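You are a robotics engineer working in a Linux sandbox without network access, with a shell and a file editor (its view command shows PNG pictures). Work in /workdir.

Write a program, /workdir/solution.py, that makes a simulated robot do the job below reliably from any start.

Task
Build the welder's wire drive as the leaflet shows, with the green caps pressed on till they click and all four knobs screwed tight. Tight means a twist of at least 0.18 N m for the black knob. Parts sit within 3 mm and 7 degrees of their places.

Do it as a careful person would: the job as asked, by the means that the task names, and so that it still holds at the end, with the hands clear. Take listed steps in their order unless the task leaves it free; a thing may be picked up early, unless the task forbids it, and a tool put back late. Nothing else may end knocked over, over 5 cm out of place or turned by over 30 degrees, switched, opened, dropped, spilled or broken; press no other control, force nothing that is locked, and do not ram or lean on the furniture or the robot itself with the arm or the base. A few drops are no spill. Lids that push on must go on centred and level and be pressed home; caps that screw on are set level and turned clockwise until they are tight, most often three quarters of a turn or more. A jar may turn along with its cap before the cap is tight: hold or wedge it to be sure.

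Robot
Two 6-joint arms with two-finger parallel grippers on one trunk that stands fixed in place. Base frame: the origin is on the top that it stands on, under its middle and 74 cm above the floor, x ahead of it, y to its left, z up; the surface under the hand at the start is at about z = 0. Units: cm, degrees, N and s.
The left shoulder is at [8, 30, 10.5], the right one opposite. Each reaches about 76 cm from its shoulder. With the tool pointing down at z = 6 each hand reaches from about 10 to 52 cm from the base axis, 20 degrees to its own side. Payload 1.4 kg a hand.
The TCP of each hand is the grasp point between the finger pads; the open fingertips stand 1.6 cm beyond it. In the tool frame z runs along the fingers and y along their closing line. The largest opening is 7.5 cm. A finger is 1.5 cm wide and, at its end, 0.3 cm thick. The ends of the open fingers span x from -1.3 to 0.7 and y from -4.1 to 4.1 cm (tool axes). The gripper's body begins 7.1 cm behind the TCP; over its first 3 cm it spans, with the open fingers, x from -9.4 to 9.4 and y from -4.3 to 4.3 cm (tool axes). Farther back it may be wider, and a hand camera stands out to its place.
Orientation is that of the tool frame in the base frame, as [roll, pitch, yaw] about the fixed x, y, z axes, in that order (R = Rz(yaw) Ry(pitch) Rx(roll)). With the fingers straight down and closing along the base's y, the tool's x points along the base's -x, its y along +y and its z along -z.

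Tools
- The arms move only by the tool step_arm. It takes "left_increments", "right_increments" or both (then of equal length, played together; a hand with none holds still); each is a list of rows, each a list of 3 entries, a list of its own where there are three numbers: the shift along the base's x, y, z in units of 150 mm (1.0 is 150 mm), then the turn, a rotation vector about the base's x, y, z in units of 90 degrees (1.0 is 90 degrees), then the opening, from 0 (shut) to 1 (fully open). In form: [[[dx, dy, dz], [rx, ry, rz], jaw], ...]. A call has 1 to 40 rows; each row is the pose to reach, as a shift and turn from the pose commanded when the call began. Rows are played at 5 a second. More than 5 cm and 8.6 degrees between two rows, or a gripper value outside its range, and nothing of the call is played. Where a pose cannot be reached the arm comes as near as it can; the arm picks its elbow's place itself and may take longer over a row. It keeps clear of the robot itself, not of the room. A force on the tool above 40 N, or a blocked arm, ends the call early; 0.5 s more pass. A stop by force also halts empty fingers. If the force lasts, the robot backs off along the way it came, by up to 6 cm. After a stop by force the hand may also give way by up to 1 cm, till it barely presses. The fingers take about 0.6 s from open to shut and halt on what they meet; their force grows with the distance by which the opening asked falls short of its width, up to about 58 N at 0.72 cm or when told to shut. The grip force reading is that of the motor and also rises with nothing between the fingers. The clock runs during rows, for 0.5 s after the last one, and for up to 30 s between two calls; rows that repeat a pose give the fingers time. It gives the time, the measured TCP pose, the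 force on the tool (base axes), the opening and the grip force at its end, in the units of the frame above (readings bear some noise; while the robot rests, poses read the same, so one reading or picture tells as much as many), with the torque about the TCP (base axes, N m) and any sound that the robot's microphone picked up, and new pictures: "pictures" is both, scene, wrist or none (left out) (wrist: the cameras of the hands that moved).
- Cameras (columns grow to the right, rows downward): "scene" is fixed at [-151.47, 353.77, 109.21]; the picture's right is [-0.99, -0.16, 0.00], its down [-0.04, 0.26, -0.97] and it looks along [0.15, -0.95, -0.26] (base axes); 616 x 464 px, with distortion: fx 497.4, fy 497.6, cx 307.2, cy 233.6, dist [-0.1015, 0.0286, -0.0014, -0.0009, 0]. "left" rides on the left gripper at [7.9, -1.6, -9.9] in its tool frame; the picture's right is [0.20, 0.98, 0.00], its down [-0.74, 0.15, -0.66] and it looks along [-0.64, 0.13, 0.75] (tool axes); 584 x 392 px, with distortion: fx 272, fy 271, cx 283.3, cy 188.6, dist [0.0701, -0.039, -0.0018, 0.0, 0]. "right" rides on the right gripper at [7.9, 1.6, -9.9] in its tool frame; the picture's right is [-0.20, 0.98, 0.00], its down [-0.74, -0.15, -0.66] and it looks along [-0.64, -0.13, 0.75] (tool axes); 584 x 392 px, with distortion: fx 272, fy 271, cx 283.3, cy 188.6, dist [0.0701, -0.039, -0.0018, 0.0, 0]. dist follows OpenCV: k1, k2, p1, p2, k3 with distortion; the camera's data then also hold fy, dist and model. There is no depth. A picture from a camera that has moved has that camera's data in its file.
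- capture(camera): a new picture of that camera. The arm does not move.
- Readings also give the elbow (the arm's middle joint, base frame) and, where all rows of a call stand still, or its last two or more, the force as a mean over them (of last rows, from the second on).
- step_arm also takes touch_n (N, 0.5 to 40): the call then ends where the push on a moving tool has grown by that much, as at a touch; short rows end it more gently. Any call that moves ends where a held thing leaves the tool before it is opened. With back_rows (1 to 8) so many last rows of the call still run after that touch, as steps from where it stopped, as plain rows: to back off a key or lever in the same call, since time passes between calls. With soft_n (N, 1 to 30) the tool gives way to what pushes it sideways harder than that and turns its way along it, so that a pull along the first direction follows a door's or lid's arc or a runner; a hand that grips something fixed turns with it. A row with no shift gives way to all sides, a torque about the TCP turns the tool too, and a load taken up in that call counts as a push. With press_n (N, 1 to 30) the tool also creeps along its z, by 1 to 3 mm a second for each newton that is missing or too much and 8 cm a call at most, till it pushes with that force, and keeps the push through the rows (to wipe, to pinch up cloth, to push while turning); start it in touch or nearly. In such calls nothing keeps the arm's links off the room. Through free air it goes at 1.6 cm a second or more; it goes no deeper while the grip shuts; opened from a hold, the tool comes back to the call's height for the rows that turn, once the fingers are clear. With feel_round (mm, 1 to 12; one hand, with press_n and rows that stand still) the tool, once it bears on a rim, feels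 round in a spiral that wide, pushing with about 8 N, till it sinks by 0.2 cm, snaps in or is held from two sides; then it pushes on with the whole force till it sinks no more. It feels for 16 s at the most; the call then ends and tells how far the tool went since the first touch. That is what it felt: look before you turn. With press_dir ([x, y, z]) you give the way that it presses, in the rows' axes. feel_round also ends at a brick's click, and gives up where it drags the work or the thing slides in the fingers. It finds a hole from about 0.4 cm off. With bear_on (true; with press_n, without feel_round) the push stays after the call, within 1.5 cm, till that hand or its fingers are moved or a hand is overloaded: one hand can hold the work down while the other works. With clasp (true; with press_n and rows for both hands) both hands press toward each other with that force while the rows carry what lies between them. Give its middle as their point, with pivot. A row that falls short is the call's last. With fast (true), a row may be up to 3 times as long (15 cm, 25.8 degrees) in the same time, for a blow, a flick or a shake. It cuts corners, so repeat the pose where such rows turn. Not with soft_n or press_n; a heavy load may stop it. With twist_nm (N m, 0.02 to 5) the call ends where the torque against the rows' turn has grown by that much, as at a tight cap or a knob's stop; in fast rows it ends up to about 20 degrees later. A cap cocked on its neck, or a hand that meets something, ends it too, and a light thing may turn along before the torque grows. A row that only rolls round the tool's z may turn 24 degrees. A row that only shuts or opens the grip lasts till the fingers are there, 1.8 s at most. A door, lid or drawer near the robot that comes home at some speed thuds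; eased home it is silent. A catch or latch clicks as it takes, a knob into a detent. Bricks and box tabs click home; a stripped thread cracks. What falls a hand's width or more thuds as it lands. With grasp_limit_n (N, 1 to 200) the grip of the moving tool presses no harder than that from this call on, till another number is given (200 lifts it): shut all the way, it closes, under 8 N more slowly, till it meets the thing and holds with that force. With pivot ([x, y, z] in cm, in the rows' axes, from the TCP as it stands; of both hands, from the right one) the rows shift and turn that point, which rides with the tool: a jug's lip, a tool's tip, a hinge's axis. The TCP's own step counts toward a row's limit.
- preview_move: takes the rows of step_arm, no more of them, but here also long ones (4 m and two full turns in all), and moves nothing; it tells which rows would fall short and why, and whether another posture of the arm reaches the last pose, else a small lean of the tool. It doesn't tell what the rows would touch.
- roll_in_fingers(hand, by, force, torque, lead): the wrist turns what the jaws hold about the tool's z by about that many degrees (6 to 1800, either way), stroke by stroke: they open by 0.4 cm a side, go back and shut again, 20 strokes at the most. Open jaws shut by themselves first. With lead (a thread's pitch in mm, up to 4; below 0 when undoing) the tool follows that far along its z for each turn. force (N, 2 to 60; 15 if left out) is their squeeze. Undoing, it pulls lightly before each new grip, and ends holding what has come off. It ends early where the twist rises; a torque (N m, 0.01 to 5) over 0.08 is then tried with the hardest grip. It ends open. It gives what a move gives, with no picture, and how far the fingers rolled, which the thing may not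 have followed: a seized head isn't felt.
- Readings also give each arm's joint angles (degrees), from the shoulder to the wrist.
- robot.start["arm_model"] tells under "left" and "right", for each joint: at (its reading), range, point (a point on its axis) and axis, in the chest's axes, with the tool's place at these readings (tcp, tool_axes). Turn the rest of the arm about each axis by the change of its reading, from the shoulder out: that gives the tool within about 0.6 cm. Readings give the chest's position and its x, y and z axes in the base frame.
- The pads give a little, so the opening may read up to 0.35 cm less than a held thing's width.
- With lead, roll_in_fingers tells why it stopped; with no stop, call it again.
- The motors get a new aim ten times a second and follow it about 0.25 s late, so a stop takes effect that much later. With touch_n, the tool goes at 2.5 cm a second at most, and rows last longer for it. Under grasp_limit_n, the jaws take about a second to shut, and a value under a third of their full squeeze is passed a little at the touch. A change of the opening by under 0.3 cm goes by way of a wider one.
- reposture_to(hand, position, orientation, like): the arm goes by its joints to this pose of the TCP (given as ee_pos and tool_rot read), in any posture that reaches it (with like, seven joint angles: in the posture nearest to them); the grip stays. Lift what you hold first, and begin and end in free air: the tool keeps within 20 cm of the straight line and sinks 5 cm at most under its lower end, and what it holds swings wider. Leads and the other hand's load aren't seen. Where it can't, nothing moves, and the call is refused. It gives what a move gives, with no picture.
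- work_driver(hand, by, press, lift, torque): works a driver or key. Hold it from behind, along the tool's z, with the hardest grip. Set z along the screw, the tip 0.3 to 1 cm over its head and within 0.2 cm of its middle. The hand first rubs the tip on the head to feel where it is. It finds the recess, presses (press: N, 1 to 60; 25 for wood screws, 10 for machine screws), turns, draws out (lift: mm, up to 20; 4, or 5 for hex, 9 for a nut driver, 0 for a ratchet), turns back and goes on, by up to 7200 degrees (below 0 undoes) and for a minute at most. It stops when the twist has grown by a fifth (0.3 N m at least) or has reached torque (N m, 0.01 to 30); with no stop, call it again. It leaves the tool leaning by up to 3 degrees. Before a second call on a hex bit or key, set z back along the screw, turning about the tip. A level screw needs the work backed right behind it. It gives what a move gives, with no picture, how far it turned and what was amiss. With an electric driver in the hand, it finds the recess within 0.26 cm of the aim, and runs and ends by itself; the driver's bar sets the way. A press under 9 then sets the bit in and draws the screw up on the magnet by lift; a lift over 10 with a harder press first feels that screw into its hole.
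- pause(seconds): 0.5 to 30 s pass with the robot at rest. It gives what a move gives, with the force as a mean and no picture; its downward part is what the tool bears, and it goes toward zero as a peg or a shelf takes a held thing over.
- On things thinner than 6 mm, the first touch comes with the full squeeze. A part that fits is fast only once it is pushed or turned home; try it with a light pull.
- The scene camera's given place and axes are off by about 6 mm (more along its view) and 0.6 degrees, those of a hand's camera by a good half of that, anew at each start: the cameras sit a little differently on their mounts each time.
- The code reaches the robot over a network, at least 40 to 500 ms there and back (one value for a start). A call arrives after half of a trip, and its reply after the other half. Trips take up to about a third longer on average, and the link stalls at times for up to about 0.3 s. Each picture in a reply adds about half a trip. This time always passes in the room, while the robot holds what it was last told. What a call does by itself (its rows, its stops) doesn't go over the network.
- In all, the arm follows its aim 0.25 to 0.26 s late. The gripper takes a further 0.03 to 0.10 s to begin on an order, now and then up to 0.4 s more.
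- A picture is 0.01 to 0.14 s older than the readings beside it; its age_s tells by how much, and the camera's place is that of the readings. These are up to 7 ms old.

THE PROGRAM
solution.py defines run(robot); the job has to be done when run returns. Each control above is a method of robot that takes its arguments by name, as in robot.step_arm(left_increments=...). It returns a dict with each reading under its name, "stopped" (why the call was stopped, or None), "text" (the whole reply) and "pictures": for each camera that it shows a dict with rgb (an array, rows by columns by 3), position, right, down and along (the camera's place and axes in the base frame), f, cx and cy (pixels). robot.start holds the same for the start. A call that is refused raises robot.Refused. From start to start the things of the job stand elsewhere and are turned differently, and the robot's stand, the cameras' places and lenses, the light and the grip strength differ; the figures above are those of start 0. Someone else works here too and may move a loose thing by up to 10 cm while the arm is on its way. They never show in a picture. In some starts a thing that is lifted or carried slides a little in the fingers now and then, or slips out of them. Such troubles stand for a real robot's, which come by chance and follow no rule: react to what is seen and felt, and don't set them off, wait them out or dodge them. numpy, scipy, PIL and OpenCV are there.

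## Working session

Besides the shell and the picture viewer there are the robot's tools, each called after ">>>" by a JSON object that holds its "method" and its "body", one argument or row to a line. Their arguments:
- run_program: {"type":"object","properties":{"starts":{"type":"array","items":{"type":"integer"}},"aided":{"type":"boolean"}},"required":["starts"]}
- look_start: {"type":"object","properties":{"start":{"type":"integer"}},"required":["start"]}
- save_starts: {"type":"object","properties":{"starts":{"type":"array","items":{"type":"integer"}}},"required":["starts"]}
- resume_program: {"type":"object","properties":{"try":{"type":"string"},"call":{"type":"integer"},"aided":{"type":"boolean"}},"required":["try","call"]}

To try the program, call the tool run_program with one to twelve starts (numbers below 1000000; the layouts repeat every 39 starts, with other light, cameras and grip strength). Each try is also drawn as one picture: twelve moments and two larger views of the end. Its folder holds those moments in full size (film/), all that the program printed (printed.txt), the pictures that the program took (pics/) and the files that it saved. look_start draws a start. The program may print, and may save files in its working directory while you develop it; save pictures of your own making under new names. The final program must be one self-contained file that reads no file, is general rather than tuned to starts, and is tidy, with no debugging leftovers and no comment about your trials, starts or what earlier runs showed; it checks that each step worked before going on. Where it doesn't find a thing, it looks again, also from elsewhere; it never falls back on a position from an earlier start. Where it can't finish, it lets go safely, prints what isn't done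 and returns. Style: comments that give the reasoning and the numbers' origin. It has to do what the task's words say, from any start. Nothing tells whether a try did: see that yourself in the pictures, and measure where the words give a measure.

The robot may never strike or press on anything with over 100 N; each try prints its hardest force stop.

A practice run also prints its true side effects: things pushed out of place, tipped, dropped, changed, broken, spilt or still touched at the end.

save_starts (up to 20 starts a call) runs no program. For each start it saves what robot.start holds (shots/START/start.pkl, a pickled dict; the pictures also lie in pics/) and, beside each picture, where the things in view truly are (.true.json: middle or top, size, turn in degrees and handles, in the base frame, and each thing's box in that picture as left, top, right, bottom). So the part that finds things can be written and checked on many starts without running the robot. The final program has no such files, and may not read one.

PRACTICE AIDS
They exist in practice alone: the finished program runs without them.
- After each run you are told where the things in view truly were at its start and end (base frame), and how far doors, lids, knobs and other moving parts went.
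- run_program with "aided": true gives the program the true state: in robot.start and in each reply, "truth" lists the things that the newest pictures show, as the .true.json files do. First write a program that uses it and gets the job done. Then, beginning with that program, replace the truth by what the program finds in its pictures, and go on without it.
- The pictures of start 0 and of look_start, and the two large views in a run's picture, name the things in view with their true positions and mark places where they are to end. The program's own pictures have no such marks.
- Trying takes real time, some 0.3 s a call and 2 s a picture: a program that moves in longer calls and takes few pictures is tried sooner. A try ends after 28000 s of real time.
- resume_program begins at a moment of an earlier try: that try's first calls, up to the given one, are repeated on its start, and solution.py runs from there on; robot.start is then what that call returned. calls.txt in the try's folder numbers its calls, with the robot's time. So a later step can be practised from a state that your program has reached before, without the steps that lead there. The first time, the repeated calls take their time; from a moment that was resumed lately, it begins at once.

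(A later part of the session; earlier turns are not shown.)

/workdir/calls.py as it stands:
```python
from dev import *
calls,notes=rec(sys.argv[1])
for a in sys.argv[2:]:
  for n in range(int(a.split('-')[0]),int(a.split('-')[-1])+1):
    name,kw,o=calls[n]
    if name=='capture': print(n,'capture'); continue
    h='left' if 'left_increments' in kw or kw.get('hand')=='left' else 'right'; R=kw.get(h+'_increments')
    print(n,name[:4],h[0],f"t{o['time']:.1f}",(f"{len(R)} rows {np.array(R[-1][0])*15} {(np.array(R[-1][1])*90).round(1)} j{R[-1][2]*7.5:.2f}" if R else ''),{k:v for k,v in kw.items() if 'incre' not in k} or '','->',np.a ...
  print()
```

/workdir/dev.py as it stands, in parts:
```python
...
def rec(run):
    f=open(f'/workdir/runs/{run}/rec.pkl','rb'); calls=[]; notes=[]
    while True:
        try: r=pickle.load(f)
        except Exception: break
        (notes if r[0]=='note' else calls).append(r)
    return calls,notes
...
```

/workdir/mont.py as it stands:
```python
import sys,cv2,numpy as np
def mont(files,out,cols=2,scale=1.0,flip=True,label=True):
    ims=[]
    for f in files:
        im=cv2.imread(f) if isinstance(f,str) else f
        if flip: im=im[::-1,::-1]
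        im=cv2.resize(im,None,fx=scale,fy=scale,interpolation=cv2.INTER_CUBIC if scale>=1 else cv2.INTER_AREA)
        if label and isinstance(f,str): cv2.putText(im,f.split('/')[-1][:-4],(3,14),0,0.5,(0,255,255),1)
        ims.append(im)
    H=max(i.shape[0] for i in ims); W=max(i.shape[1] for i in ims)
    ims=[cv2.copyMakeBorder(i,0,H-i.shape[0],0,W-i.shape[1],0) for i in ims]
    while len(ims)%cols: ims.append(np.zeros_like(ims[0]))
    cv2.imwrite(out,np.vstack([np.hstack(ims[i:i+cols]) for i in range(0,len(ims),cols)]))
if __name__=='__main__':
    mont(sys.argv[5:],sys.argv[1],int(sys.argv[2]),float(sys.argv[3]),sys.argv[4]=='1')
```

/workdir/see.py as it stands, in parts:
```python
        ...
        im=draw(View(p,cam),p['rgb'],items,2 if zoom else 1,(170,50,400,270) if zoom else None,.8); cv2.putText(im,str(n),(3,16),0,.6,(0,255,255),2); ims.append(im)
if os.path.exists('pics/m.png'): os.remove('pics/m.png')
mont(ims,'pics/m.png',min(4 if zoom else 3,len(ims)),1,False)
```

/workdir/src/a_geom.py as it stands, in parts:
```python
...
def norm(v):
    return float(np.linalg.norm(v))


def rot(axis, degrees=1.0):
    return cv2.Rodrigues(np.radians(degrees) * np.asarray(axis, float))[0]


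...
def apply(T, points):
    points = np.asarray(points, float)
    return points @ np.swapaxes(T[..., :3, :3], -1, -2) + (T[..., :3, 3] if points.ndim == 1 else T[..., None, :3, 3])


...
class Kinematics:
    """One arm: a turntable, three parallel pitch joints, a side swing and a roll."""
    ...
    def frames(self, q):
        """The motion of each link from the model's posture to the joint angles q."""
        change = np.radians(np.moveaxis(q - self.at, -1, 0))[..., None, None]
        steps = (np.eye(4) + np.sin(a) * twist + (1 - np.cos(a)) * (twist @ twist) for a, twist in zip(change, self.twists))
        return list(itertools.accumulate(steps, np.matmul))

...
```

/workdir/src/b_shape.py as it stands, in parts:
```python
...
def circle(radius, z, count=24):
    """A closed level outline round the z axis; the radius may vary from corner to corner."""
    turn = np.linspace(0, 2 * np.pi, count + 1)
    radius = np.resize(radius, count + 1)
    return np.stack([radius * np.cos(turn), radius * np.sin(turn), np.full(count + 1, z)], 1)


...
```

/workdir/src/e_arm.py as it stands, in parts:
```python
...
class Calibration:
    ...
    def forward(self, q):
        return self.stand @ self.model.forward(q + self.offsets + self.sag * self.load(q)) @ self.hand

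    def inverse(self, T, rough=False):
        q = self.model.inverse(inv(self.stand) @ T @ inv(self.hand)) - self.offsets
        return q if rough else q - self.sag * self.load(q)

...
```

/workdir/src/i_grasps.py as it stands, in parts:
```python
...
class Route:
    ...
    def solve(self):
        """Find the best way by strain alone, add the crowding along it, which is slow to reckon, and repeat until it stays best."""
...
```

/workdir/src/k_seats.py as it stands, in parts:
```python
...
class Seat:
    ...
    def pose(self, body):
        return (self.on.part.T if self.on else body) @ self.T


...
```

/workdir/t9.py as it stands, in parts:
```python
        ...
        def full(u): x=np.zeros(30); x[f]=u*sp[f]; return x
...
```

```bash
cd /workdir && awk '$1>=140 && $1<=232' runs/013_start9/log.txt | cut -c1-330; python3 calls.py 013_start9 170-215 | cut -c1-260
```

```text
140 261s c26   hold w 1.49 sup 0.74 [ 0.   -0.01  0.01] [ 0.2   0.84 -0.02]
140 261s c26   body sup 0.59 [0. 0. 0.] [0.05 0.38 0.1 ]
140 261s c26   part [-0.52 -0.06  1.98] tilt 0.4 TRUE [ 17.55  39.71 -10.47] tilt 90 yaw -88.0
140 261s c26   carrier sup 0.45 len 252 [ 0.04  0.11 -0.03]
145 265s c26   above [0.06 0.02 1.47]
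146 266s c26   down 0.27 [ 0.09 -0.03  0.71] [1.5, 1.1, 3.5]
147 267s c26   down -0.30 [ 0.08 -0.02  0.67] [1.6, 0.5, 7.9]
148 271s c26    >> stopped in row 3 (right hand): it sank and bears again, or is held from two sides; the commanded pose is now the measured one | the right tool went since the first touch: [0.1, -0.2, -0.78] | heard: snap
148 271s c26   felt [ 0.13 -0.17 -0.04] [-0.1, -0.1, -1.3]
149 271s c26   hold w 1.49 sup 0.79 [ 0.01  0.   -0.01] [ 0.09  0.05 -0.  ]
149 271s c26   body sup 0.57 [0. 0. 0.] [0.1  0.21 0.02]
149 271s c26   part [-0.15 -0.06 -0.04] tilt 1.5 TRUE [17.79 39.42 -8.47] tilt 90 yaw -88.0
149 271s c26   carrier sup 0.45 len 157 [ 0.05  0.14 -0.03]
150 274s c26    press12 [ 0.12 -0.16 -0.22] [ 0.9 -2.2  0.1] F [3.2, 0.7, 12.4] [-0.16, 0.12, 0.0] w 1.49 32.8
151 274s c26       TRUE [17.93 39.34 -8.51] tilt 90 yaw -88.0
152 277s c26    press18 [ 0.07 -0.12 -0.28] [ 1.3 -3.1  0. ] F [2.3, 0.7, 18.7] [-0.25, 0.12, 0.03] w 1.49 32.6
153 277s c26       TRUE [17.93 39.34 -8.51] tilt 90 yaw -88.0
154 280s c26    press25 [ 0.03 -0.16 -0.36] [ 1.8 -4.2  0. ] F [-0.5, -1.1, 24.4] [-0.34, 0.16, 0.0] w 1.49 32.7
155 280s c26       TRUE [17.93 39.34 -8.51] tilt 90 yaw -88.0
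156 283s c27    relaxed [ 0.08 -0.12 -0.22] [ 1.5 -3.1  0. ] F [-3.9, -2.1, 5.8] [-0.12, -0.05, -0.01] w 1.49 32.9
161 288s c27   body sup 0.59 [0. 0. 0.] [-0.03  0.27 -0.07]
161 288s c27   carrier sup 0.50 len 185 [ 0.04  0.07 -0.03]
161 288s c27   RESULT cap TRUE [17.87 39.31 -8.51] tilt 90 yaw -88.0
161 288s c27 STATE 288.1
163 292s c28 approach knob [ 22.68 -47.83   2.28] 0 right cost 2.7 lean 4 score 11.0 [0.24 3.85] False TRUE [ 0.17  0.19 -0.48] tilt 0 yaw 42.0
166 295s c28   at grasp [-0.05  0.11  0.02]
169 298s c28   hold w 2.57 sup 0.54 [-0.06 -0.    0.06] [-0.84  0.36 -3.13]
169 298s c28 fit_in cost 0.3 lean 1 [ 22.   4. 104.  70.  92. -94.]
171 303s c28   hold w 2.57 sup 0.50 [-0.05  0.01  0.04] [-0.33 -1.11 -1.85]
171 303s c28   body sup 0.58 [-0.04 -0.01  0.05] [-0.06 -0.06 -0.03]
171 303s c28   part [ 0.01 -0.02  2.3 ] tilt 1.5 TRUE [ 0.01 -0.1  -0.1 ] tilt 2 yaw 157.0
173 305s c28   above [ 0.02 -0.01  1.6 ]
174 306s c28   down 0.40 [0.03 0.05 0.65] [3.5, 0.6, 3.6]
175 307s c28   down -0.30 [0.01 0.07 0.63] [2.3, 2.2, 8.1]
176 324s c28    >> None | the right tool went since the first touch: [-0.01, -0.02, -0.3]
177 327s c28   felt [-0.03  0.2   0.28] [-1.8, -2.5, 4.7]
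178 327s c28   hold w 2.57 sup 0.50 [ 0.05 -0.01 -0.4 ] [-0.5  -4.47 -1.26]
178 327s c28   body sup 0.58 [-0.05  0.21 -0.09] [0.2  0.26 0.18]
178 327s c28   part [ 0.07 -0.03  0.81] tilt 2.8 TRUE [-0.01  0.04 -0.31] tilt 0 yaw 160.0
179 334s c28    >> None | fingers rolled: 120.0 | strokes: 2
179 334s c28    rolled [-0.3   0.81  0.14] [   5.8   -1.9 -119.2] F [0.4, 0.4, 2.1] [-0.1, 0.0, 0.03] w 4.08 0.1
180 334s c28       TRUE [-2.77 36.61 -7.9 ] tilt 0 yaw 118.0
181 397s c28    >> None | fingers rolled: 112.0 | strokes: 3
181 397s c28    rolled [ 0.09  0.17 -0.99] [ -4.7  -0.7 138.7] F [0.0, -0.1, 0.1] [0.02, 0.0, -0.01] w 7.49 0.1
182 397s c28       TRUE [-0.07  0.01  0.5 ] tilt 0 yaw -67.0
183 464s c28    >> None | fingers rolled: 3.0 | strokes: 3
183 464s c28    rolled [ 0.31 -0.7  -2.06] [ -5.5  -1.3 130.8] F [0.8, 0.0, 0.1] [-0.03, 0.03, 0.01] w 7.44 0.0
184 464s c29       TRUE [-0.07  0.01  0.5 ] tilt 0 yaw -70.0
185 532s c29    >> the grip shut on nothing | fingers rolled: 1.0 | strokes: 1 | stopped: the grip shut on nothing
185 532s c29    rolled [ 0.12 -2.17 -2.69] [ -5.2   2.2 129.8] F [-0.2, 0.6, 0.5] [0.01, 0.04, -0.01] w 0.0 0.0
186 532s c29       TRUE [-2.77 36.61 -7.9 ] tilt 0 yaw 118.0
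190 535s c29   body sup 0.54 [-0.01 -0.01  0.04] [-0.13 -0.16  0.06]
190 535s c29   RESULT knob TRUE [-2.77 36.61 -7.9 ] tilt 0 yaw 118.0
190 535s c29 STATE 535.4
192 539s c30 approach knob [ 28.96 -30.97   2.17] 0 right cost 3.1 lean 3 score 10.8 [0.36 6.53] False TRUE [-0.01  0.03 -0.37] tilt 0 yaw -53.0
195 543s c30   at grasp [ 0.09 -0.01  0.02]
198 546s c30   hold w 2.52 sup 0.49 [-0.18 -0.01  0.17] [-0.61  0.99  4.22]
198 546s c30 fit_in cost 0.4 lean 7 [ 42.  -8. 116.  69.  99. -97.]
200 554s c30   hold w 2.52 sup 0.49 [-0.03 -0.01  0.03] [-0.59 -0.74  0.95]
200 554s c30   body sup 0.50 [-0.01  0.07 -0.02] [ 0.04 -0.18  0.22]
200 554s c31   part [-0.07 -0.1   2.22] tilt 1.0 TRUE [  3.8   32.14 -10.12] tilt 0 yaw 118.0
205 558s c31   above [0.06 0.07 1.59]
206 560s c31   down 0.39 [0.04 0.07 1.12] [0.8, 0.7, 4.0]
207 577s c31    >> None | the right tool went since the first touch: [-0.11, 0.09, 0.03]
208 580s c31   felt [-0.24  0.43  1.03] [-0.7, -0.5, 5.6]
209 580s c31   hold w 2.52 sup 0.50 [ 0.08  0.01 -0.09] [ 0.34  1.01 -1.63]
209 580s c31   body sup 0.52 [-0.14  0.24 -0.1 ] [0.35 0.45 0.32]
209 580s c31   part [0.12 0.14 1.22] tilt 7.1 TRUE [ 3.73 31.85 -9.11] tilt 0 yaw 118.0
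209 580s c31 range -95 15
210 584s c31    stroke tw0.15 F15 [-0.32  0.34  0.54] [  2.   -4.6 -92.7] F [2.2, -1.3, 9.9] [-0.04, 0.06, 0.07] w 2.52 32.8
211 584s c31       TRUE [ 3.63 32.   -7.9 ] tilt 0 yaw 118.0
213 586s c31    >> None | right hand out of reach, approached as far as the arm can: row 1 (row 1: the arm can't take that pose from this posture; short by 0.0 cm and 5.0 degrees)
213 586s c31 TROUBLE step_arm was refused: row 1 steps farther than a row can; nothing moved
220 596s c32 approach knob [34.42 12.3   2.06] 0 right cost 4.8 lean 7 score 10.6 [0.33 2.38] False TRUE [-0.28 -0.04 -0.26] tilt 0 yaw 118.0
226 603s c32   at grasp [ 0.07 -0.04  0.  ]
229 606s c32   hold w 2.57 sup 0.49 [0.01 0.02 0.09] [-0.21 -0.52  7.06]
229 606s c32 fit_in cost 2.7 lean 8 [ 14.   2. 108.  72.  85.  67.]
231 614s c33   hold w 2.57 sup 0.49 [ 0.11  0.01 -0.13] [ 0.52  0.97 -1.23]
231 614s c33   body sup 0.57 [ 0.04 -0.01  0.03] [ 0.22  0.36 -0.18]
231 614s c33   part [-0.34  0.27  2.82] tilt 0.7 TRUE [ 0.18 -0.2  -0.42] tilt 1 yaw -107.0
170 step r t302.9 19 rows [13.87 24.11  5.45] [ -0.6   5.9 113.7] j0.00  -> [ 35.97 -23.18  13.42] [-177.6   -1.8  -63.7] w 2.57 36.5 F [-3.5, -1.1, -2.8] [0.02, -0.05, -0.03] 
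171 capture
172 step r t303.9 1 rows [-0.03 -0.03 -0.58] [-0.8 -0.9 -0. ] j0.00  -> [ 35.84 -23.07  12.72] [-177.6   -2.7  -63.6] w 2.57 35.9 F [0.6, 0.5, -0.6] [0.02, -0.05, 0.02] 
173 step r t304.7 1 rows [ 0.07 -0.03  0.02] [-0.2 -0.7 -0.1] j0.00  -> [ 35.94 -23.12  12.75] [-176.9   -3.   -63.6] w 2.57 36.0 F [0.9, -0.3, 0.2] [0.02, 0.01, 0.0] 
174 step r t305.9 3 rows [-0.02  0.01 -1.2 ] [0. 0. 0.] j0.00  -> [ 35.94 -23.05  11.81] [-176.6   -3.1  -63.6] w 2.54 36.0 F [3.5, 0.6, 3.6] [0.03, 0.32, -0.03] 
175 step r t306.9 2 rows [-0.01  0.01 -0.7 ] [-0.  0.  0.] j0.00  -> [ 35.92 -23.02  11.79] [-176.4   -3.6  -63.7] w 2.54 35.8 F [2.3, 2.2, 8.1] [-0.06, 0.49, -0.03] 
176 step r t323.7 3 rows [0. 0. 0.] [0. 0. 0.] j0.00 {'press_n': 8, 'press_dir': [0, 0, -1], 'feel_round': 5} -> [ 35.87 -22.88  11.47] [-173.9   -5.6  -64.6] w 2.57 36.7 F [0.1, -1.3, 9.1] [0.06, 0.14, -0.03] 
177 step r t326.7 12 rows [0. 0. 0.] [0. 0. 0.] j0.00 {'press_n': 1, 'press_dir': [0, 0, -1]} -> [ 35.86 -22.87  11.49] [-174.1   -5.7  -64.6] w 2.57 36.8 F [-1.8, -2.5, 4.7] [0.04, 0.3, -0.05] 
178 capture
179 roll r t334.1  {'hand': 'right', 'by': 120, 'force': 20, 'torque': 0.25, 'lead': 1.5} -> [ 35.6  -22.31  10.95] [-178.3    6.2  177. ] w 4.08 0.1 F [0.4, 0.4, 2.1] [-0.1, 0.0, 0.03] 
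180 capture
181 roll r t397.4  {'hand': 'right', 'by': 240, 'force': 20, 'torque': 0.25, 'lead': 1.5} -> [ 35.97 -23.15   9.79] [175.6   0.6  75.1] w 7.49 0.1 F [0.0, -0.1, 0.1] [0.02, 0.0, -0.01] 
182 capture
183 roll r t464.3  {'hand': 'right', 'by': 720, 'force': 20, 'torque': 0.25, 'lead': 1.5} -> [ 36.19 -24.04   8.75] [174.7  -0.4  67.2] w 7.44 0.0 F [0.8, 0.0, 0.1] [-0.03, 0.03, 0.01] 
184 capture
185 roll r t532.1  {'hand': 'right', 'by': 720, 'force': 20, 'torque': 0.25, 'lead': 1.5} -> [ 36.01 -25.54   8.12] [174.9   2.4  66.1] w 0.0 0.0 F [-0.2, 0.6, 0.5] [0.01, 0.04, -0.01] the grip shut on nothing
186 capture
187 step r t533.0 1 rows [0. 0. 0.] [0. 0. 0.] j0.00  -> [ 36.01 -25.54   8.12] [174.9   2.4  66.1] w 0.0 0.0 F [0.7, -0.4, -0.7] [0.01, 0.02, -0.01] 
188 step r t534.0 1 rows [0. 0. 0.] [0. 0. 0.] j0.80  -> [ 36.06 -25.57   8.11] [174.7   2.4  66. ] w 0.79 0.1 F [0.2, -0.3, 0.4] [0.01, 0.04, -0.02] 
189 step r t535.4 4 rows [ 0.03 -0.01  3.  ] [-0.  0.  0.] j0.80  -> [ 36.15 -25.53  10.84] [174.7   2.4  66.1] w 0.79 0.1 F [0.1, -0.8, -1.4] [-0.01, -0.04, -0.01] 
190 capture
191 step r t538.8 10 rows [-7.2  -5.18 -3.54] [ 7.6  7.3 48.5] j4.30  -> [ 28.78 -30.68   7.76] [-178.3   -5.1  114.6] w 4.3 0.1 F [1.0, 0.1, 0.9] [0.03, 0.02, -0.02] 
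192 capture
193 step r t541.0 4 rows [-0.47  0.44 -2.87] [-4.3 -4.  -3.1] j4.30  -> [ 28.49 -30.24   4.75] [179.7  -0.2 111.9] w 4.3 0.1 F [0.8, 0.0, 0.2] [0.01, 0.06, 0.01] 
194 step r t542.0 2 rows [-0.02  0.07 -1.8 ] [-0.1  0.  -0.2] j4.30  -> [ 28.56 -30.23   3.03] [179.3   0.  111.8] w 4.3 0.1 F [0.8, 0.0, 1.7] [0.0, 0.05, 0.01] 
195 step r t542.8 1 rows [-0.1   0.04 -0.11] [-0.5  0.1 -0.3] j4.30  -> [ 28.42 -30.11   2.9 ] [-179.9    0.7  111.4] w 4.3 0.0 F [3.5, -2.4, 0.2] [0.02, -0.05, 0.07] 
196 step r t544.9 1 rows [0. 0. 0.] [0. 0. 0.] j0.00 {'grasp_limit_n': 40} -> [ 28.42 -30.18   2.86] [-179.9    0.8  111.2] w 2.52 33.0 F [0.8, -0.1, -0.2] [-0.02, 0.01, 0.02] 
197 step r t546.4 5 rows [ 0.17 -0.22  4.6 ] [ 0.4 -0.1  0. ] j0.00  -> [ 28.5  -30.29   7.07] [-179.7    0.6  111.2] w 2.52 33.1 F [-1.0, 0.1, -1.2] [0.01, 0.01, -0.06] 
198 capture
199 step r t554.4 35 rows [ 1.04 12.16  6.22] [   9.8   -8.7 -152.1] j0.00  -> [ 29.53 -18.26  13.55] [-177.7   -8.7  -41.7] w 2.52 34.2 F [-0.5, -0.8, 0.4] [0.0, 0.0, -0.03] 
200 capture
201 step r t555.5 1 rows [-0.01  0.08 -0.66] [-0.  -1.1 -0.2] j0.00  -> [ 29.48 -18.26  12.88] [-177.6   -9.4  -41.7] w 2.52 33.1 F [-0.5, -1.5, -0.4] [-0.03, 0.08, 0.0] 
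202 step r t556.2 1 rows [0.07 0.14 0.06] [-0.  -0.4 -0. ] j0.00  -> [ 29.39 -18.16  12.88] [-177.6   -9.4  -41.7] w 2.52 33.3 F [-1.0, -0.7, -0.3] [0.03, 0.02, 0.05] 
203 step r t557.0 1 rows [0.16 0.04 0.06] [-0.  -0.4 -0. ] j0.00  -> [ 29.61 -18.05  12.95] [-177.1  -10.   -41.7] w 2.52 33.2 F [0.7, -0.5, 1.7] [-0.02, 0.08, 0.06] 
204 step r t557.8 1 rows [-0.06 -0.07 -0.02] [-0.   0.4 -0.1] j0.00  -> [ 29.64 -18.07  12.89] [-177.2   -9.9  -42.1] w 2.52 33.5 F [-1.7, -1.8, -0.8] [0.02, -0.01, 0.02] 
205 step r t558.5 1 rows [-0.09 -0.05  0.05] [0.  0.3 0.3] j0.00  -> [ 29.61 -18.05  12.94] [-177.3   -9.9  -41.8] w 2.52 33.4 F [0.8, 0.6, 0.2] [0.01, 0.02, 0.03] 
206 step r t559.7 3 rows [-0.02  0.01 -1.2 ] [0. 0. 0.] j0.00  -> [ 29.58 -18.04  12.47] [-177.   -10.   -41.8] w 2.52 33.1 F [0.8, 0.7, 4.0] [0.01, 0.09, 0.02] 
207 step r t576.9 3 rows [0. 0. 0.] [0. 0. 0.] j0.00 {'press_n': 8, 'press_dir': [0, 0, -1], 'feel_round': 5} -> [ 29.33 -17.71  12.45] [-173.5  -14.8  -43.2] w 2.52 33.0 F [-2.2, -2.0, 10.4] [0.0, 0.02, -0.03] 
208 step r t579.9 12 rows [0. 0. 0.] [0. 0. 0.] j0.00 {'press_n': 1, 'press_dir': [0, 0, -1]} -> [ 29.26 -17.62  12.46] [-174.7  -14.4  -42.8] w 2.52 33.3 F [-0.7, -0.5, 5.6] [-0.02, -0.08, -0.04] 
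209 capture
210 step r t583.6 14 rows [ 0.19  0.16 -1.12] [  3.8  -0.2 -94.1] j0.00 {'twist_nm': 0.15} -> [ 29.21 -17.82  11.5 ] [-172.4   -4.3 -134.7] w 2.52 32.8 F [2.2, -1.3, 9.9] [-0.04, 0.06, 0.07] 
211 capture
212 step r t584.5 1 rows [-0.33 -0.19  0.19] [ 3.4 -6.1  2.6] j0.00  -> [ 29.09 -17.88  11.62] [-170.9    2.3 -133.3] w 2.52 32.8 F [3.2, 0.8, 13.3] [-0.05, 0.01, -0.04] 
213 step r t586.1 1 rows [0. 0. 0.] [0. 0. 0.] j3.50  -> [ 29.26 -18.04  11.8 ] [-170.3    2.4 -133.2] w 3.53 0.0 F [-1.6, 0.1, 1.2] [-0.04, -0.01, 0.05] 
214 step r t587.0 1 rows [0. 0. 0.] [0. 0. 0.] j3.50  -> [ 29.26 -18.04  11.8 ] [-170.3    2.4 -133.2] w 3.53 0.0 F [0.1, -0.1, 0.5] [-0.06, 0.01, 0.0] 
215 step r t587.9 1 rows [0. 0. 0.] [0. 0. 0.] j4.33  -> [ 29.23 -18.    11.79] [-170.5    2.4 -133.2] w 4.32 0.1 F [0.2, -0.9, 0.0] [-0.03, -0.02, 0.01] 
```

```bash
cd /workdir && python3 - <<'E'
from dev import *
calls,notes=rec('013_start9')
for n in (176,178,180,182,184):
    o=calls[n][2]
    print(n,calls[n][0])
    for t in o.get('truth') or []:
        if 'knob' in t['name'] : print('   ',t)
print([t for t in calls[178][2]['truth']][:6])
E
ls runs/013_start9; tail -5 runs/013_start9/calls.txt
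```

```text
176 step_arm
    {'name': 'black knob', 'centre': [33.0, 13.4, 1.8], 'size': [2.7, 2.7, 1.8], 'yaw': 118.0, 'tilt': 0, 'foot_top_z': [0.9, 2.7]}
    {'name': 'black knob', 'centre': [49.2, 27.2, 0.9], 'size': [2.7, 2.7, 1.8], 'yaw': -48.0, 'tilt': 0, 'foot_top_z': [0.0, 1.8]}
    {'name': 'black knob', 'centre': [35.7, -23.2, 10.2], 'size': [2.7, 2.7, 1.8], 'yaw': 160.0, 'tilt': 0, 'foot_top_z': [9.3, 11.2]}
178 capture
    {'name': 'black knob', 'centre': [33.0, 13.4, 1.8], 'size': [2.7, 2.7, 1.8], 'yaw': 118.0, 'tilt': 0, 'foot_top_z': [0.9, 2.7]}
    {'name': 'black knob', 'centre': [49.2, 27.2, 0.9], 'size': [2.7, 2.7, 1.8], 'yaw': -48.0, 'tilt': 0, 'foot_top_z': [0.0, 1.8]}
    {'name': 'black knob', 'centre': [35.7, -23.2, 10.2], 'size': [2.7, 2.7, 1.8], 'yaw': 160.0, 'tilt': 0, 'foot_top_z': [9.3, 11.2]}
180 capture
    {'name': 'black knob', 'centre': [33.0, 13.4, 1.8], 'size': [2.7, 2.7, 1.8], 'yaw': 118.0, 'tilt': 0, 'foot_top_z': [0.9, 2.7]}
    {'name': 'black knob', 'centre': [49.2, 27.2, 0.9], 'size': [2.7, 2.7, 1.8], 'yaw': -48.0, 'tilt': 0, 'foot_top_z': [0.0, 1.8]}
182 capture
    {'name': 'black knob', 'centre': [33.0, 13.4, 1.8], 'size': [2.7, 2.7, 1.8], 'yaw': 118.0, 'tilt': 0, 'foot_top_z': [0.9, 2.7]}
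    {'name': 'black knob', 'centre': [49.2, 27.2, 0.9], 'size': [2.7, 2.7, 1.8], 'yaw': -48.0, 'tilt': 0, 'foot_top_z': [0.0, 1.8]}
    {'name': 'black knob', 'centre': [35.7, -23.2, 10.2], 'size': [2.7, 2.7, 1.8], 'yaw': -67.0, 'tilt': 0, 'foot_top_z': [9.3, 11.1]}
184 capture
    {'name': 'black knob', 'centre': [33.0, 13.4, 1.8], 'size': [2.7, 2.7, 1.8], 'yaw': 118.0, 'tilt': 0, 'foot_top_z': [0.9, 2.7]}
    {'name': 'black knob', 'centre': [49.2, 27.2, 0.9], 'size': [2.7, 2.7, 1.8], 'yaw': -48.0, 'tilt': 0, 'foot_top_z': [0.0, 1.8]}
    {'name': 'black knob', 'centre': [35.7, -23.2, 10.2], 'size': [2.7, 2.7, 1.8], 'yaw': -70.0, 'tilt': 0, 'foot_top_z': [9.3, 11.1]}
[{'name': 'white drive gear', 'centre': [15.1, 18.0, 0.6], 'size': [4.7, 4.7, 1.2], 'yaw': -166.0, 'tilt': 0, 'foot_top_z': [0.0, 1.2]}, {'name': 'blue pressure arm', 'centre': [41.6, 16.2, 2.6], 'size': [7.4, 2.2, 3.3], 'yaw': 34.0, 'tilt': 0, 'foot_top_z': [0.9, 4.2]}, {'name': 'red tensioner', 'centre': [46.0, -5.5, 1.0], 'size': [1.6, 5.6, 2.0], 'yaw': -14.0, 'tilt': 0, 'foot_top_z': [0.0, 2.1]}, {'name': 'black pressure roller', 'centre': [20.8, 20.3, 1.5], 'size': [3.0, 3.0, 1.2], 'yaw': -178.0, 'tilt': 0, 'foot_top_z': [0.9, 2.1]}, {'name': 'yellow wire guide', 'centre': [51.9, 12.1, 1.4], 'size': [4.0, 1.2, 2.7], 'yaw': -52.0, 'tilt': 0, 'foot_top_z': [0.0, 2.7]}, {'name': 'white drive gear', 'centre': [29.3, -18.7, 6.8], 'size': [4.7, 4.7, 1.2], 'yaw': -90.0, 'tilt': 0, 'foot_top_z': [6.2, 7.4]}]
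calls.txt
film
film.png
log.txt
map.png
pics
printed.txt
rec.pkl
solution.py
state_141.0.pkl
state_176.1.pkl
state_210.9.pkl
state_244.9.pkl
state_288.1.pkl
state_535.4.pkl
state_92.1.pkl
337 828.1 s step_arm
338 829.4 s step_arm
339 830.8 s step_arm
340 831.6 s step_arm
341 831.6 s capture
```

```bash
cd /workdir && cat > t23.py <<'E'
from dev import *
def readpose(o,h): return pose(Rotation.from_euler("xyz",o[h+'_tool_rot'],degrees=True).as_matrix(),o[h+'_ee_pos'])
for run in sys.argv[1:]:
    calls,notes=rec(run); st=calls[0][2]; chest=pose(np.array(st["chest axes"]).T,st["chest position"])
    for h in ('right','left'):
        M=Kinematics(st['arm_model'][h],chest); rows=[]; prev=None
        def tau(o):
            T=readpose(o,h); q=M.inverse(T); fr=M.frames(q); F=np.array(o[h+'_wrist_force']); N=np.array(o[h+'_torque'])
            return q,np.array([(f[:3,:3]@M.axes[j])@(N+np.cross(T[:3,3]-apply(f,M.points[j]),F)/100) for j,f in enumerate(fr)])
        C=None; D=[]
        for n,(name,kw,o) in enumerate(calls):
            if name=='capture' or name=='start': continue
            R=kw.get(h+'_increments')
            if R is None:
                if kw.get('hand')==h: C=None
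                continue
            if 'now the measured' in o['text']: C=readpose(o,h); age=0; q,t=tau(o); print(n,'sync',t); continue
            if 'press_n' in kw or 'out of reach' in o['text'] or o['stopped']: C=None
            if C is None: continue
            C=pose(rot(np.array(R[-1][1])*90)@C[:3,:3],C[:3,3]+np.array(R[-1][0])*15); q,t=tau(o); age+=1
            D.append((n,age,M.inverse(C)-q,t))
            if age<8: print(n,age,D[-1][2],t)
E
python3 t23.py 013_start9 | head -70
```

```text
53 sync [-0.02  0.06  0.01 -0.06  0.01 -0.01]
55 1 [ 0.03  0.02 -0.02  0.08 -0.06  0.03] [ 0.2   0.02  0.08  0.1  -0.16  0.05]
56 2 [ 0.06 -0.06 -0.09  0.49 -0.23  0.06] [-0.1   0.07 -0.11 -0.15  0.07 -0.03]
57 3 [ 0.11 -0.41 -0.44  0.71 -0.24  0.01] [-0.06  0.75  1.29  0.37 -0.15  0.12]
59 4 [ 0.18 -1.11  1.71 -0.91  0.08  0.04] [ 0.51  1.06  2.36  1.44 -0.11 -0.22]
61 5 [-0.22 -0.69  0.79 -0.09 -0.36 -0.45] [ 0.53 -0.08  0.36  0.39 -0.21 -0.05]
63 6 [-0.16 -0.85  1.22 -0.87 -0.54  0.04] [-0.16 -0.49 -0.52 -0.16  0.03  0.04]
64 7 [-0.08 -1.07  1.11 -0.81 -0.3   0.06] [ 0.49  0.22  0.27  0.12 -0.17  0.  ]
101 sync [ 0.18  0.08  0.19  0.12 -0.14  0.02]
103 1 [ 0.04  0.05 -0.07  0.12  0.01  0.04] [ 0.04 -0.17 -0.21 -0.03 -0.01  0.  ]
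104 2 [-0.03  0.01 -0.16  0.4  -0.37 -0.02] [ 0.17 -0.16 -0.05  0.08 -0.1  -0.02]
105 3 [ 0.04 -0.36 -0.24  0.56 -0.31  0.13] [-0.17  0.5   0.83  0.24 -0.06  0.05]
107 4 [-0.52 -0.5   1.06 -0.83 -0.03 -0.61] [-0.04  0.07  0.48  0.4   0.01 -0.06]
109 5 [-0.31 -0.53  1.06 -0.88  0.31 -0.45] [-0.13 -0.47 -0.17  0.25  0.11 -0.06]
110 6 [-0.36 -1.    1.37 -1.16  0.26 -0.49] [-0.15  0.22  0.04 -0.09  0.06  0.01]
111 7 [-0.54 -0.21  1.1  -0.98 -0.18 -0.49] [-0.5  -1.72 -1.34 -0.16  0.17 -0.03]
124 sync [-0.13  0.3   0.3   0.05  0.04  0.03]
126 1 [ 0.01 -0.02  0.    0.02  0.    0.01] [-0.06  0.15 -0.13 -0.22  0.05 -0.04]
127 2 [ 0.01 -0.02  0.    0.02  0.    0.01] [ 0.01 -0.16 -0.33 -0.16 -0.02  0.01]
128 3 [-0.01  0.09 -0.72  0.32  0.04  0.05] [-0.11  0.29  0.46  0.1   0.02  0.03]
130 4 [-0.75  0.41 -0.62  0.21 -0.2  -0.8 ] [ 0.08  0.08  0.3   0.17 -0.05 -0.01]
132 5 [-0.68  0.31 -0.03 -0.18  0.15 -0.72] [ 0.   -0.12 -0.09  0.19 -0.01 -0.05]
133 6 [-0.87  0.47  0.13 -0.41  0.21 -0.8 ] [-0.09 -0.2  -0.32  0.15  0.06 -0.1 ]
134 7 [-0.57  0.36 -0.05 -0.22  0.26 -0.43] [ 0.29  0.25  1.15  0.77 -0.25 -0.03]
148 sync [ 0.    0.35  0.32 -0.01  0.04 -0.03]
237 sync [-0.18 -0.22 -0.86 -0.47 -0.15  0.07]
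```

```bash
cd /workdir && cat > t23.py <<'E'
from dev import *
def readpose(o,h): return pose(Rotation.from_euler("xyz",o[h+'_tool_rot'],degrees=True).as_matrix(),o[h+'_ee_pos'])
D=[]
for run in sys.argv[1:]:
    calls,notes=rec(run); st=calls[0][2]; chest=pose(np.array(st["chest axes"]).T,st["chest position"])
    for h in ('right','left'):
        M=Kinematics(st['arm_model'][h],chest); prev=None
        def tau(o):
            T=readpose(o,h); q=M.inverse(T); fr=M.frames(q); F=np.array(o[h+'_wrist_force']); N=np.array(o[h+'_torque'])
            return q,np.array([(f[:3,:3]@M.axes[j])@(N+np.cross(T[:3,3]-apply(f,M.points[j]),F)/100) for j,f in enumerate(fr)])
        for n,(name,kw,o) in enumerate(calls):
            if name=='capture': continue
            R=kw.get(h+'_increments')
            if R is not None and not ('press_n' in kw or 'out of reach' in o['text'] or o['stopped']) and norm(R[-1][0])*15<3.5 and norm(R[-1][1])*90<8:
                C=readpose(prev,h); C=pose(rot(np.array(R[-1][1])*90)@C[:3,:3],C[:3,3]+np.array(R[-1][0])*15); q,t=tau(o)
                D.append((M.inverse(C)-q,t-tau(prev)[1],t,np.r_[o[h+'_wrist_force'],o[h+'_torque']]))
            prev=o
D=np.array(D); print(len(D)); pickle.dump(D,open('stiff.pkl','wb'))
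im=np.full((600,900,3),255,'uint8')
for j in range(6):
    e,t=D[:,0,j],D[:,1,j]; k=-(e@t)/(e@e); print(j+1,f'k {k:.3f} Nm/deg = {k*57.3:.1f} Nm/rad  resid {np.std(t+k*e):.3f} sd e {e.std():.2f}')
    cx,cy=150+300*(j%3),150+300*(j//3); cv2.rectangle(im,(cx-149,cy-149),(cx+149,cy+149),(0,0,0))
    for a,b in zip(e,t): cv2.circle(im,(int(cx+a*50),int(cy+b*140/abs(t).max())),1,(200,0,0),-1)
    cv2.putText(im,f'J{j+1} +-3deg +-{abs(t).max():.1f}Nm',(cx-145,cy-135),0,.45,(0,0,0))
cv2.imwrite('pics/m.png',im)
E
rm -f pics/m.png; python3 t23.py 013_start9 012_start0 012_start2
```

```text
370
1 k 0.053 Nm/deg = 3.0 Nm/rad  resid 0.360 sd e 0.21
2 k 0.670 Nm/deg = 38.4 Nm/rad  resid 0.608 sd e 0.35
3 k 0.855 Nm/deg = 49.0 Nm/rad  resid 1.053 sd e 0.57
4 k 0.118 Nm/deg = 6.8 Nm/rad  resid 0.742 sd e 0.68
5 k 0.125 Nm/deg = 7.2 Nm/rad  resid 0.170 sd e 0.39
6 k 0.049 Nm/deg = 2.8 Nm/rad  resid 0.125 sd e 0.26
```

View /workdir/pics/m.png

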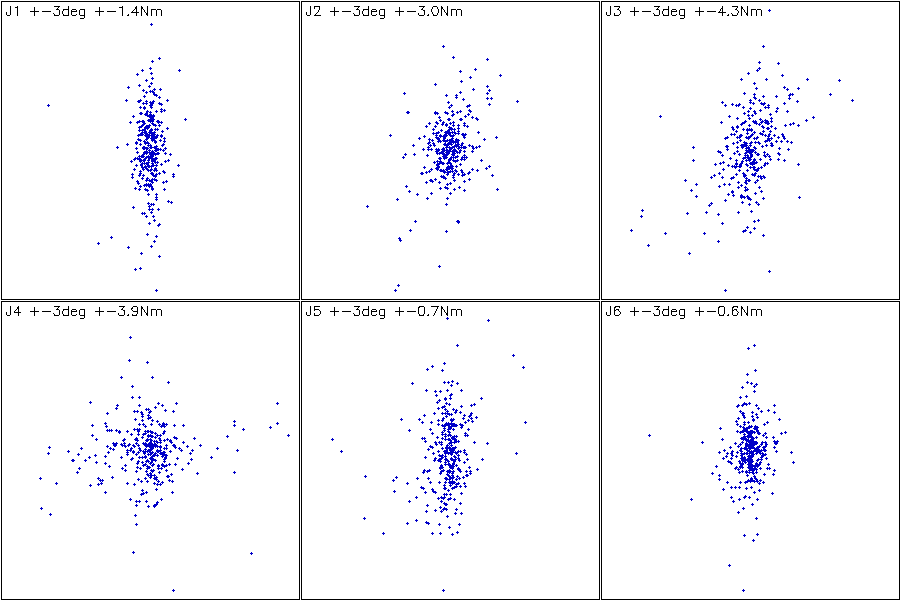

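```bash
cd /workdir && cat > t24.py <<'E'
from dev import *
def readpose(o,h): return pose(Rotation.from_euler("xyz",o[h+'_tool_rot'],degrees=True).as_matrix(),o[h+'_ee_pos'])
calls,notes=rec('013_start9'); st=calls[0][2]; chest=pose(np.array(st["chest axes"]).T,st["chest position"]); h='right'
M=Kinematics(st['arm_model'][h],chest)
def jac(q):
    T=M.forward(q); return np.array([np.r_[np.cross(f[:3,:3]@M.axes[j],T[:3,3]-apply(f,M.points[j]))/100,f[:3,:3]@M.axes[j]] for j,f in enumerate(M.frames(q))]).T
for a,b in ((148,154),(150,154),(146,147),(174,175),(174,176),(206,207)):
    qa,qb=[M.inverse(readpose(calls[n][2],h)) for n in (a,b)]; J=jac(qa); W=[np.r_[calls[n][2][h+'_wrist_force'],calls[n][2][h+'_torque']] for n in (a,b)]
    print(a,b,qa.round(),'dq',qb-qa,'dW',W[1]-W[0],'dtau',J.T@(W[1]-W[0]))
    for K in ([80,80,80,10,10,10],[80,80,80,40,10,10],[80,80,80,5,5,5]):
        C=np.diag(1/np.array(K,float)); S=J[:3]@C@J[:3].T; F=np.linalg.solve(S,[0,0,.01]); dq=np.linalg.solve(J,[0,0,-.01,0,0,0])+C@J[:3].T@F
        s=(W[1]-W[0])[2]/F[2]; print('   ',K,'F/cm',F,'dq',np.degrees(dq)*s)
E
python3 t24.py; grep -h -E "above|down|felt|RESULT|sank" runs/012_start0/log.txt runs/012_start2/log.txt runs/013_start9/log.txt | cut -c1-140
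```

```text
148 154 [20. 10. 99. 69. 92. 31.] dq [-0.06 -2.96  3.84 -3.94 -0.24  0.01] dW [-0.4  -1.   25.7  -0.33  0.17 -0.02] dtau [-0.24 -6.69 -5.37  1.08 -0.06 -0.05]
    [80, 80, 80, 10, 10, 10] F/cm [ 0.02 -0.47  6.14] dq [-0.38 -4.27  4.62 -4.98 -0.78 -0.47]
    [80, 80, 80, 40, 10, 10] F/cm [-1.48 -1.07  6.97] dq [-0.31 -4.34  4.7  -5.14 -0.82 -1.23]
    [80, 80, 80, 5, 5, 5] F/cm [ 0.37 -0.4   5.96] dq [-0.46 -4.25  4.61 -4.98 -0.96 -0.68]
150 154 [ 20.   9. 100.  67.  92.  31.] dq [-0.1  -2.23  2.7  -2.72 -0.26 -0.  ] dW [-3.7  -1.8  12.   -0.18  0.04  0.  ] dtau [-0.05 -3.14 -1.58  1.35  0.01 -0.12]
    [80, 80, 80, 10, 10, 10] F/cm [-0.07 -0.5   6.16] dq [-0.18 -1.96  2.13 -2.3  -0.36 -0.22]
    [80, 80, 80, 40, 10, 10] F/cm [-1.59 -1.12  7.  ] dq [-0.14 -2.    2.16 -2.37 -0.38 -0.58]
    [80, 80, 80, 5, 5, 5] F/cm [ 0.29 -0.43  5.97] dq [-0.21 -1.95  2.12 -2.3  -0.45 -0.32]
146 147 [20. 11. 96. 72. 92. 31.] dq [ 0.01 -0.68  0.8  -0.84 -0.03 -0.01] dW [ 0.1  -0.6   4.4  -0.05 -0.03  0.  ] dtau [-0.17 -1.21 -0.96  0.15  0.08 -0.03]
    [80, 80, 80, 10, 10, 10] F/cm [ 0.18 -0.41  6.12] dq [-0.07 -0.78  0.84 -0.9  -0.13 -0.08]
    [80, 80, 80, 40, 10, 10] F/cm [-1.23 -0.98  6.85] dq [-0.05 -0.79  0.85 -0.93 -0.14 -0.2 ]
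    [80, 80, 80, 5, 5, 5] F/cm [ 0.51 -0.35  5.95] dq [-0.08 -0.78  0.84 -0.9  -0.17 -0.11]
174 175 [ 23.   3. 104.  70.  93. -94.] dq [ 0.35 -0.19  0.36 -0.38  0.51  0.41] dW [-1.2   1.6   4.5  -0.09  0.17  0.  ] dtau [ 0.56 -1.09 -0.9   0.23 -0.07 -0.01]
    [80, 80, 80, 10, 10, 10] F/cm [-1.51  0.8   5.62] dq [ 0.2  -0.83  1.01 -1.1   0.36  0.13]
    [80, 80, 80, 40, 10, 10] F/cm [-2.87  0.47  6.18] dq [ 0.18 -0.85  1.02 -1.16  0.32  0.36]
    [80, 80, 80, 5, 5, 5] F/cm [-1.26  1.06  5.45] dq [ 0.24 -0.82  1.02 -1.1   0.44  0.14]
174 176 [ 23.   3. 104.  70.  93. -94.] dq [ 1.77 -2.16  3.78 -4.23  2.61  2.35] dW [-3.4  -1.9   5.5   0.03 -0.18  0.  ] dtau [-0.33 -1.78 -0.69  0.64  0.41  0.16]
    [80, 80, 80, 10, 10, 10] F/cm [-1.51  0.8   5.62] dq [ 0.24 -1.01  1.23 -1.34  0.44  0.16]
    [80, 80, 80, 40, 10, 10] F/cm [-2.87  0.47  6.18] dq [ 0.22 -1.03  1.25 -1.42  0.39  0.44]
    [80, 80, 80, 5, 5, 5] F/cm [-1.26  1.06  5.45] dq [ 0.29 -1.01  1.25 -1.35  0.54  0.17]
206 207 [ 42.  -8. 115.  70. 100. -96.] dq [ 4.05 -2.55  3.9  -4.12  5.04  4.33] dW [-3.   -2.7   6.4  -0.01 -0.07 -0.05] dtau [-0.33 -1.63 -0.82  0.75  0.53  0.21]
    [80, 80, 80, 10, 10, 10] F/cm [-2.66  0.8   6.64] dq [ 0.35 -1.    1.09 -1.17  0.56  0.2 ]
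    [80, 80, 80, 40, 10, 10] F/cm [-4.26 -0.05  7.45] dq [ 0.31 -1.03  1.1  -1.26  0.48  0.53]
    [80, 80, 80, 5, 5, 5] F/cm [-2.47  1.2   6.4 ] dq [ 0.41 -0.99  1.11 -1.18  0.67  0.2 ]
104 248s c24   above [-0.04  0.04  2.69]
105 267s c24   felt [-0.16  0.14  0.11] [2.0, -1.5, 8.4]
109 270s c24   RESULT pinion TRUE [-0.09  0.1  -0.04] tilt 0 yaw -142.0
125 288s c25   above [-0.12  0.07  4.01]
126 293s c25    >> stopped in row 3 (left hand): it sank and bears again, or is held from two sides; the commanded pose is now the measured 
126 293s c25   felt [-0.02  0.1   0.03] [0.3, 0.4, -0.6]
130 296s c26   RESULT gear TRUE [-0.11  0.   -0.05] tilt 0 yaw -120.0
148 316s c27   above [0.03 0.03 4.07]
149 336s c27   felt [-0.09 -0.24 -0.01] [1.3, 0.6, 10.4]
153 339s c28   RESULT gear TRUE [-0.01  0.   -0.05] tilt 0 yaw 45.0
195 425s c44   above [-0.03  0.    3.98]
196 445s c44   felt [ 0.01  0.21 -0.25] [1.3, -1.4, 6.6]
200 447s c45   RESULT arm TRUE [ 0.01  0.07 -0.02] tilt 0 yaw -121.0
115 308s c30   above [ 0.01 -0.02  2.72]
116 327s c30   felt [0.12 0.04 0.11] [-3.3, -0.1, 10.5]
120 330s c30   RESULT pinion TRUE [ 0.01  0.   -0.04] tilt 0 yaw -87.0
136 353s c32   above [0.06 0.03 4.13]
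137 372s c32   felt [-0.01 -0.17  0.08] [1.5, 3.2, 10.0]
141 376s c33   RESULT gear TRUE [-0.01 -0.1  -0.05] tilt 0 yaw 1.0
162 405s c38   above [-0.05  0.01  4.11]
163 410s c38    >> stopped in row 3 (right hand): it sank and bears again, or is held from two sides; the commanded pose is now the measured
163 410s c38   felt [ 0.04  0.07 -0.1 ] [0.3, -0.5, -0.2]
167 413s c38   RESULT arm TRUE [-0.09 -0.03 -0.02] tilt 0 yaw -124.0
182 436s c39   above [0.01 0.03 4.19]
183 443s c39    >> stopped in row 3 (right hand): it sank and bears again, or is held from two sides; the commanded pose is now the measured
183 443s c39   felt [ 0.07 -0.14 -0.19] [-0.3, 0.2, -1.0]
187 446s c39   RESULT arm TRUE [ 0.01 -0.07 -0.02] tilt 0 yaw 124.0
226 509s c43   above [-0.05 -0.02  0.99]
227 527s c43   felt [ 0.04 -0.12 -0.19] [1.6, -0.6, 9.4]
231 531s c43   RESULT tensioner TRUE [ 0.05  0.   -0.07] tilt 0 yaw -90.0
263 573s c46   above [-0.01 -0.01  0.99]
264 591s c47   felt [ 0.   -0.1   0.05] [2.9, 1.4, 12.6]
268 593s c47   RESULT tensioner TRUE [-0.05  0.    0.13] tilt 10 yaw -91.0
283 611s c48   above [0.   0.04 1.16]
284 629s c48   felt [-0.13  0.34  0.13] [-2.9, -4.3, 10.4]
288 632s c48   RESULT yellow TRUE [-0.01  0.07  0.02] tilt 0 yaw -90.0
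319 676s c51   above [ 0.03 -0.06  1.17]
320 694s c51   felt [-0.06 -0.4   0.09] [1.3, 0.1, 10.8]
324 696s c51   RESULT yellow TRUE [-0.01 -0.08  0.02] tilt 0 yaw 89.0
337 716s c52   above [0.06 0.04 1.22]
338 734s c52   felt [-0.11 -0.24  0.2 ] [1.3, 2.2, 9.5]
342 737s c52   RESULT orange TRUE [-0.01  0.    0.02] tilt 0 yaw -88.0
50 119s c16   above [-0.02  0.    4.12]
51 121s c16   down 2.92 [0.11 0.08 3.14] [1.2, -0.3, 0.2]
52 122s c16   down 1.72 [0.09 0.19 2.46] [1.2, 0.9, 6.8]
53 137s c16    >> stopped in row 3 (right hand): it sank and bears again, or is held from two sides; the commanded pose is now the measured 
53 137s c16   felt [-0.08 -0.02  0.2 ] [0.2, 0.0, -0.3]
58 141s c16   RESULT gear TRUE [-0.01  0.   -0.05] tilt 0 yaw -90.0
73 168s c19   above [-0.02 -0.03  4.17]
74 169s c19   down 2.97 [ 0.03 -0.02  2.78] [0.8, 0.5, 0.8]
75 170s c19   down 1.77 [0.02 0.01 1.7 ] [2.5, 2.9, 1.5]
76 171s c19   down 0.57 [ 0.03 -0.    0.57] [0.6, 0.3, 0.7]
77 172s c19   down -0.30 [ 0.03 -0.01 -0.2 ] [0.8, 0.9, 2.0]
82 176s c19   RESULT arm TRUE [ 0.01 -0.07 -0.02] tilt 0 yaw 124.0
97 195s c21   above [-0.    0.01  2.87]
98 196s c21   down 1.67 [0.14 0.07 1.97] [2.3, 2.6, 0.5]
99 197s c21   down 0.47 [0.18 0.02 1.01] [-1.0, -0.4, 3.3]
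100 198s c21   down -0.30 [0.13 0.05 0.98] [-0.2, 1.6, 9.1]
101 208s c21    >> stopped in row 3 (right hand): it sank and bears again, or is held from two sides; the commanded pose is now the measured
101 208s c21   felt [-0.04  0.04 -0.18] [-0.8, 0.4, -0.2]
106 211s c21   RESULT steel TRUE [-0.01  0.   -0.05] tilt 0 yaw 159.0
121 234s c23   above [ 0.01 -0.06  2.63]
122 235s c23   down 1.43 [-0.03 -0.08  1.86] [1.7, 0.3, 5.1]
123 236s c23   down 0.23 [ 0.02 -0.04  1.8 ] [0.9, 0.5, 11.6]
124 241s c23    >> stopped in row 3 (right hand): it sank and bears again, or is held from two sides; the commanded pose is now the measured
124 241s c23   felt [ 0.03  0.12 -0.14] [0.1, -0.3, -1.0]
129 245s c24   RESULT roller TRUE [-0.01  0.02 -0.  ] tilt 0 yaw 77.0
145 265s c26   above [0.06 0.02 1.47]
146 266s c26   down 0.27 [ 0.09 -0.03  0.71] [1.5, 1.1, 3.5]
147 267s c26   down -0.30 [ 0.08 -0.02  0.67] [1.6, 0.5, 7.9]
148 271s c26    >> stopped in row 3 (right hand): it sank and bears again, or is held from two sides; the commanded pose is now the measured
148 271s c26   felt [ 0.13 -0.17 -0.04] [-0.1, -0.1, -1.3]
161 288s c27   RESULT cap TRUE [17.87 39.31 -8.51] tilt 90 yaw -88.0
173 305s c28   above [ 0.02 -0.01  1.6 ]
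174 306s c28   down 0.40 [0.03 0.05 0.65] [3.5, 0.6, 3.6]
175 307s c28   down -0.30 [0.01 0.07 0.63] [2.3, 2.2, 8.1]
177 327s c28   felt [-0.03  0.2   0.28] [-1.8, -2.5, 4.7]
190 535s c29   RESULT knob TRUE [-2.77 36.61 -7.9 ] tilt 0 yaw 118.0
205 558s c31   above [0.06 0.07 1.59]
206 560s c31   down 0.39 [0.04 0.07 1.12] [0.8, 0.7, 4.0]
208 580s c31   felt [-0.24  0.43  1.03] [-0.7, -0.5, 5.6]
236 618s c33   above [-0.44  0.25  2.14]
237 619s c33   down 0.94 [-0.99  0.44  2.88] [2.4, 0.3, 1.5]
239 640s c33   felt [-1.04  0.1   2.76] [-1.7, 0.7, 5.4]
341 832s c35   RESULT knob TRUE [ 0.03  4.   -2.1 ] tilt 100 yaw 30.0
```

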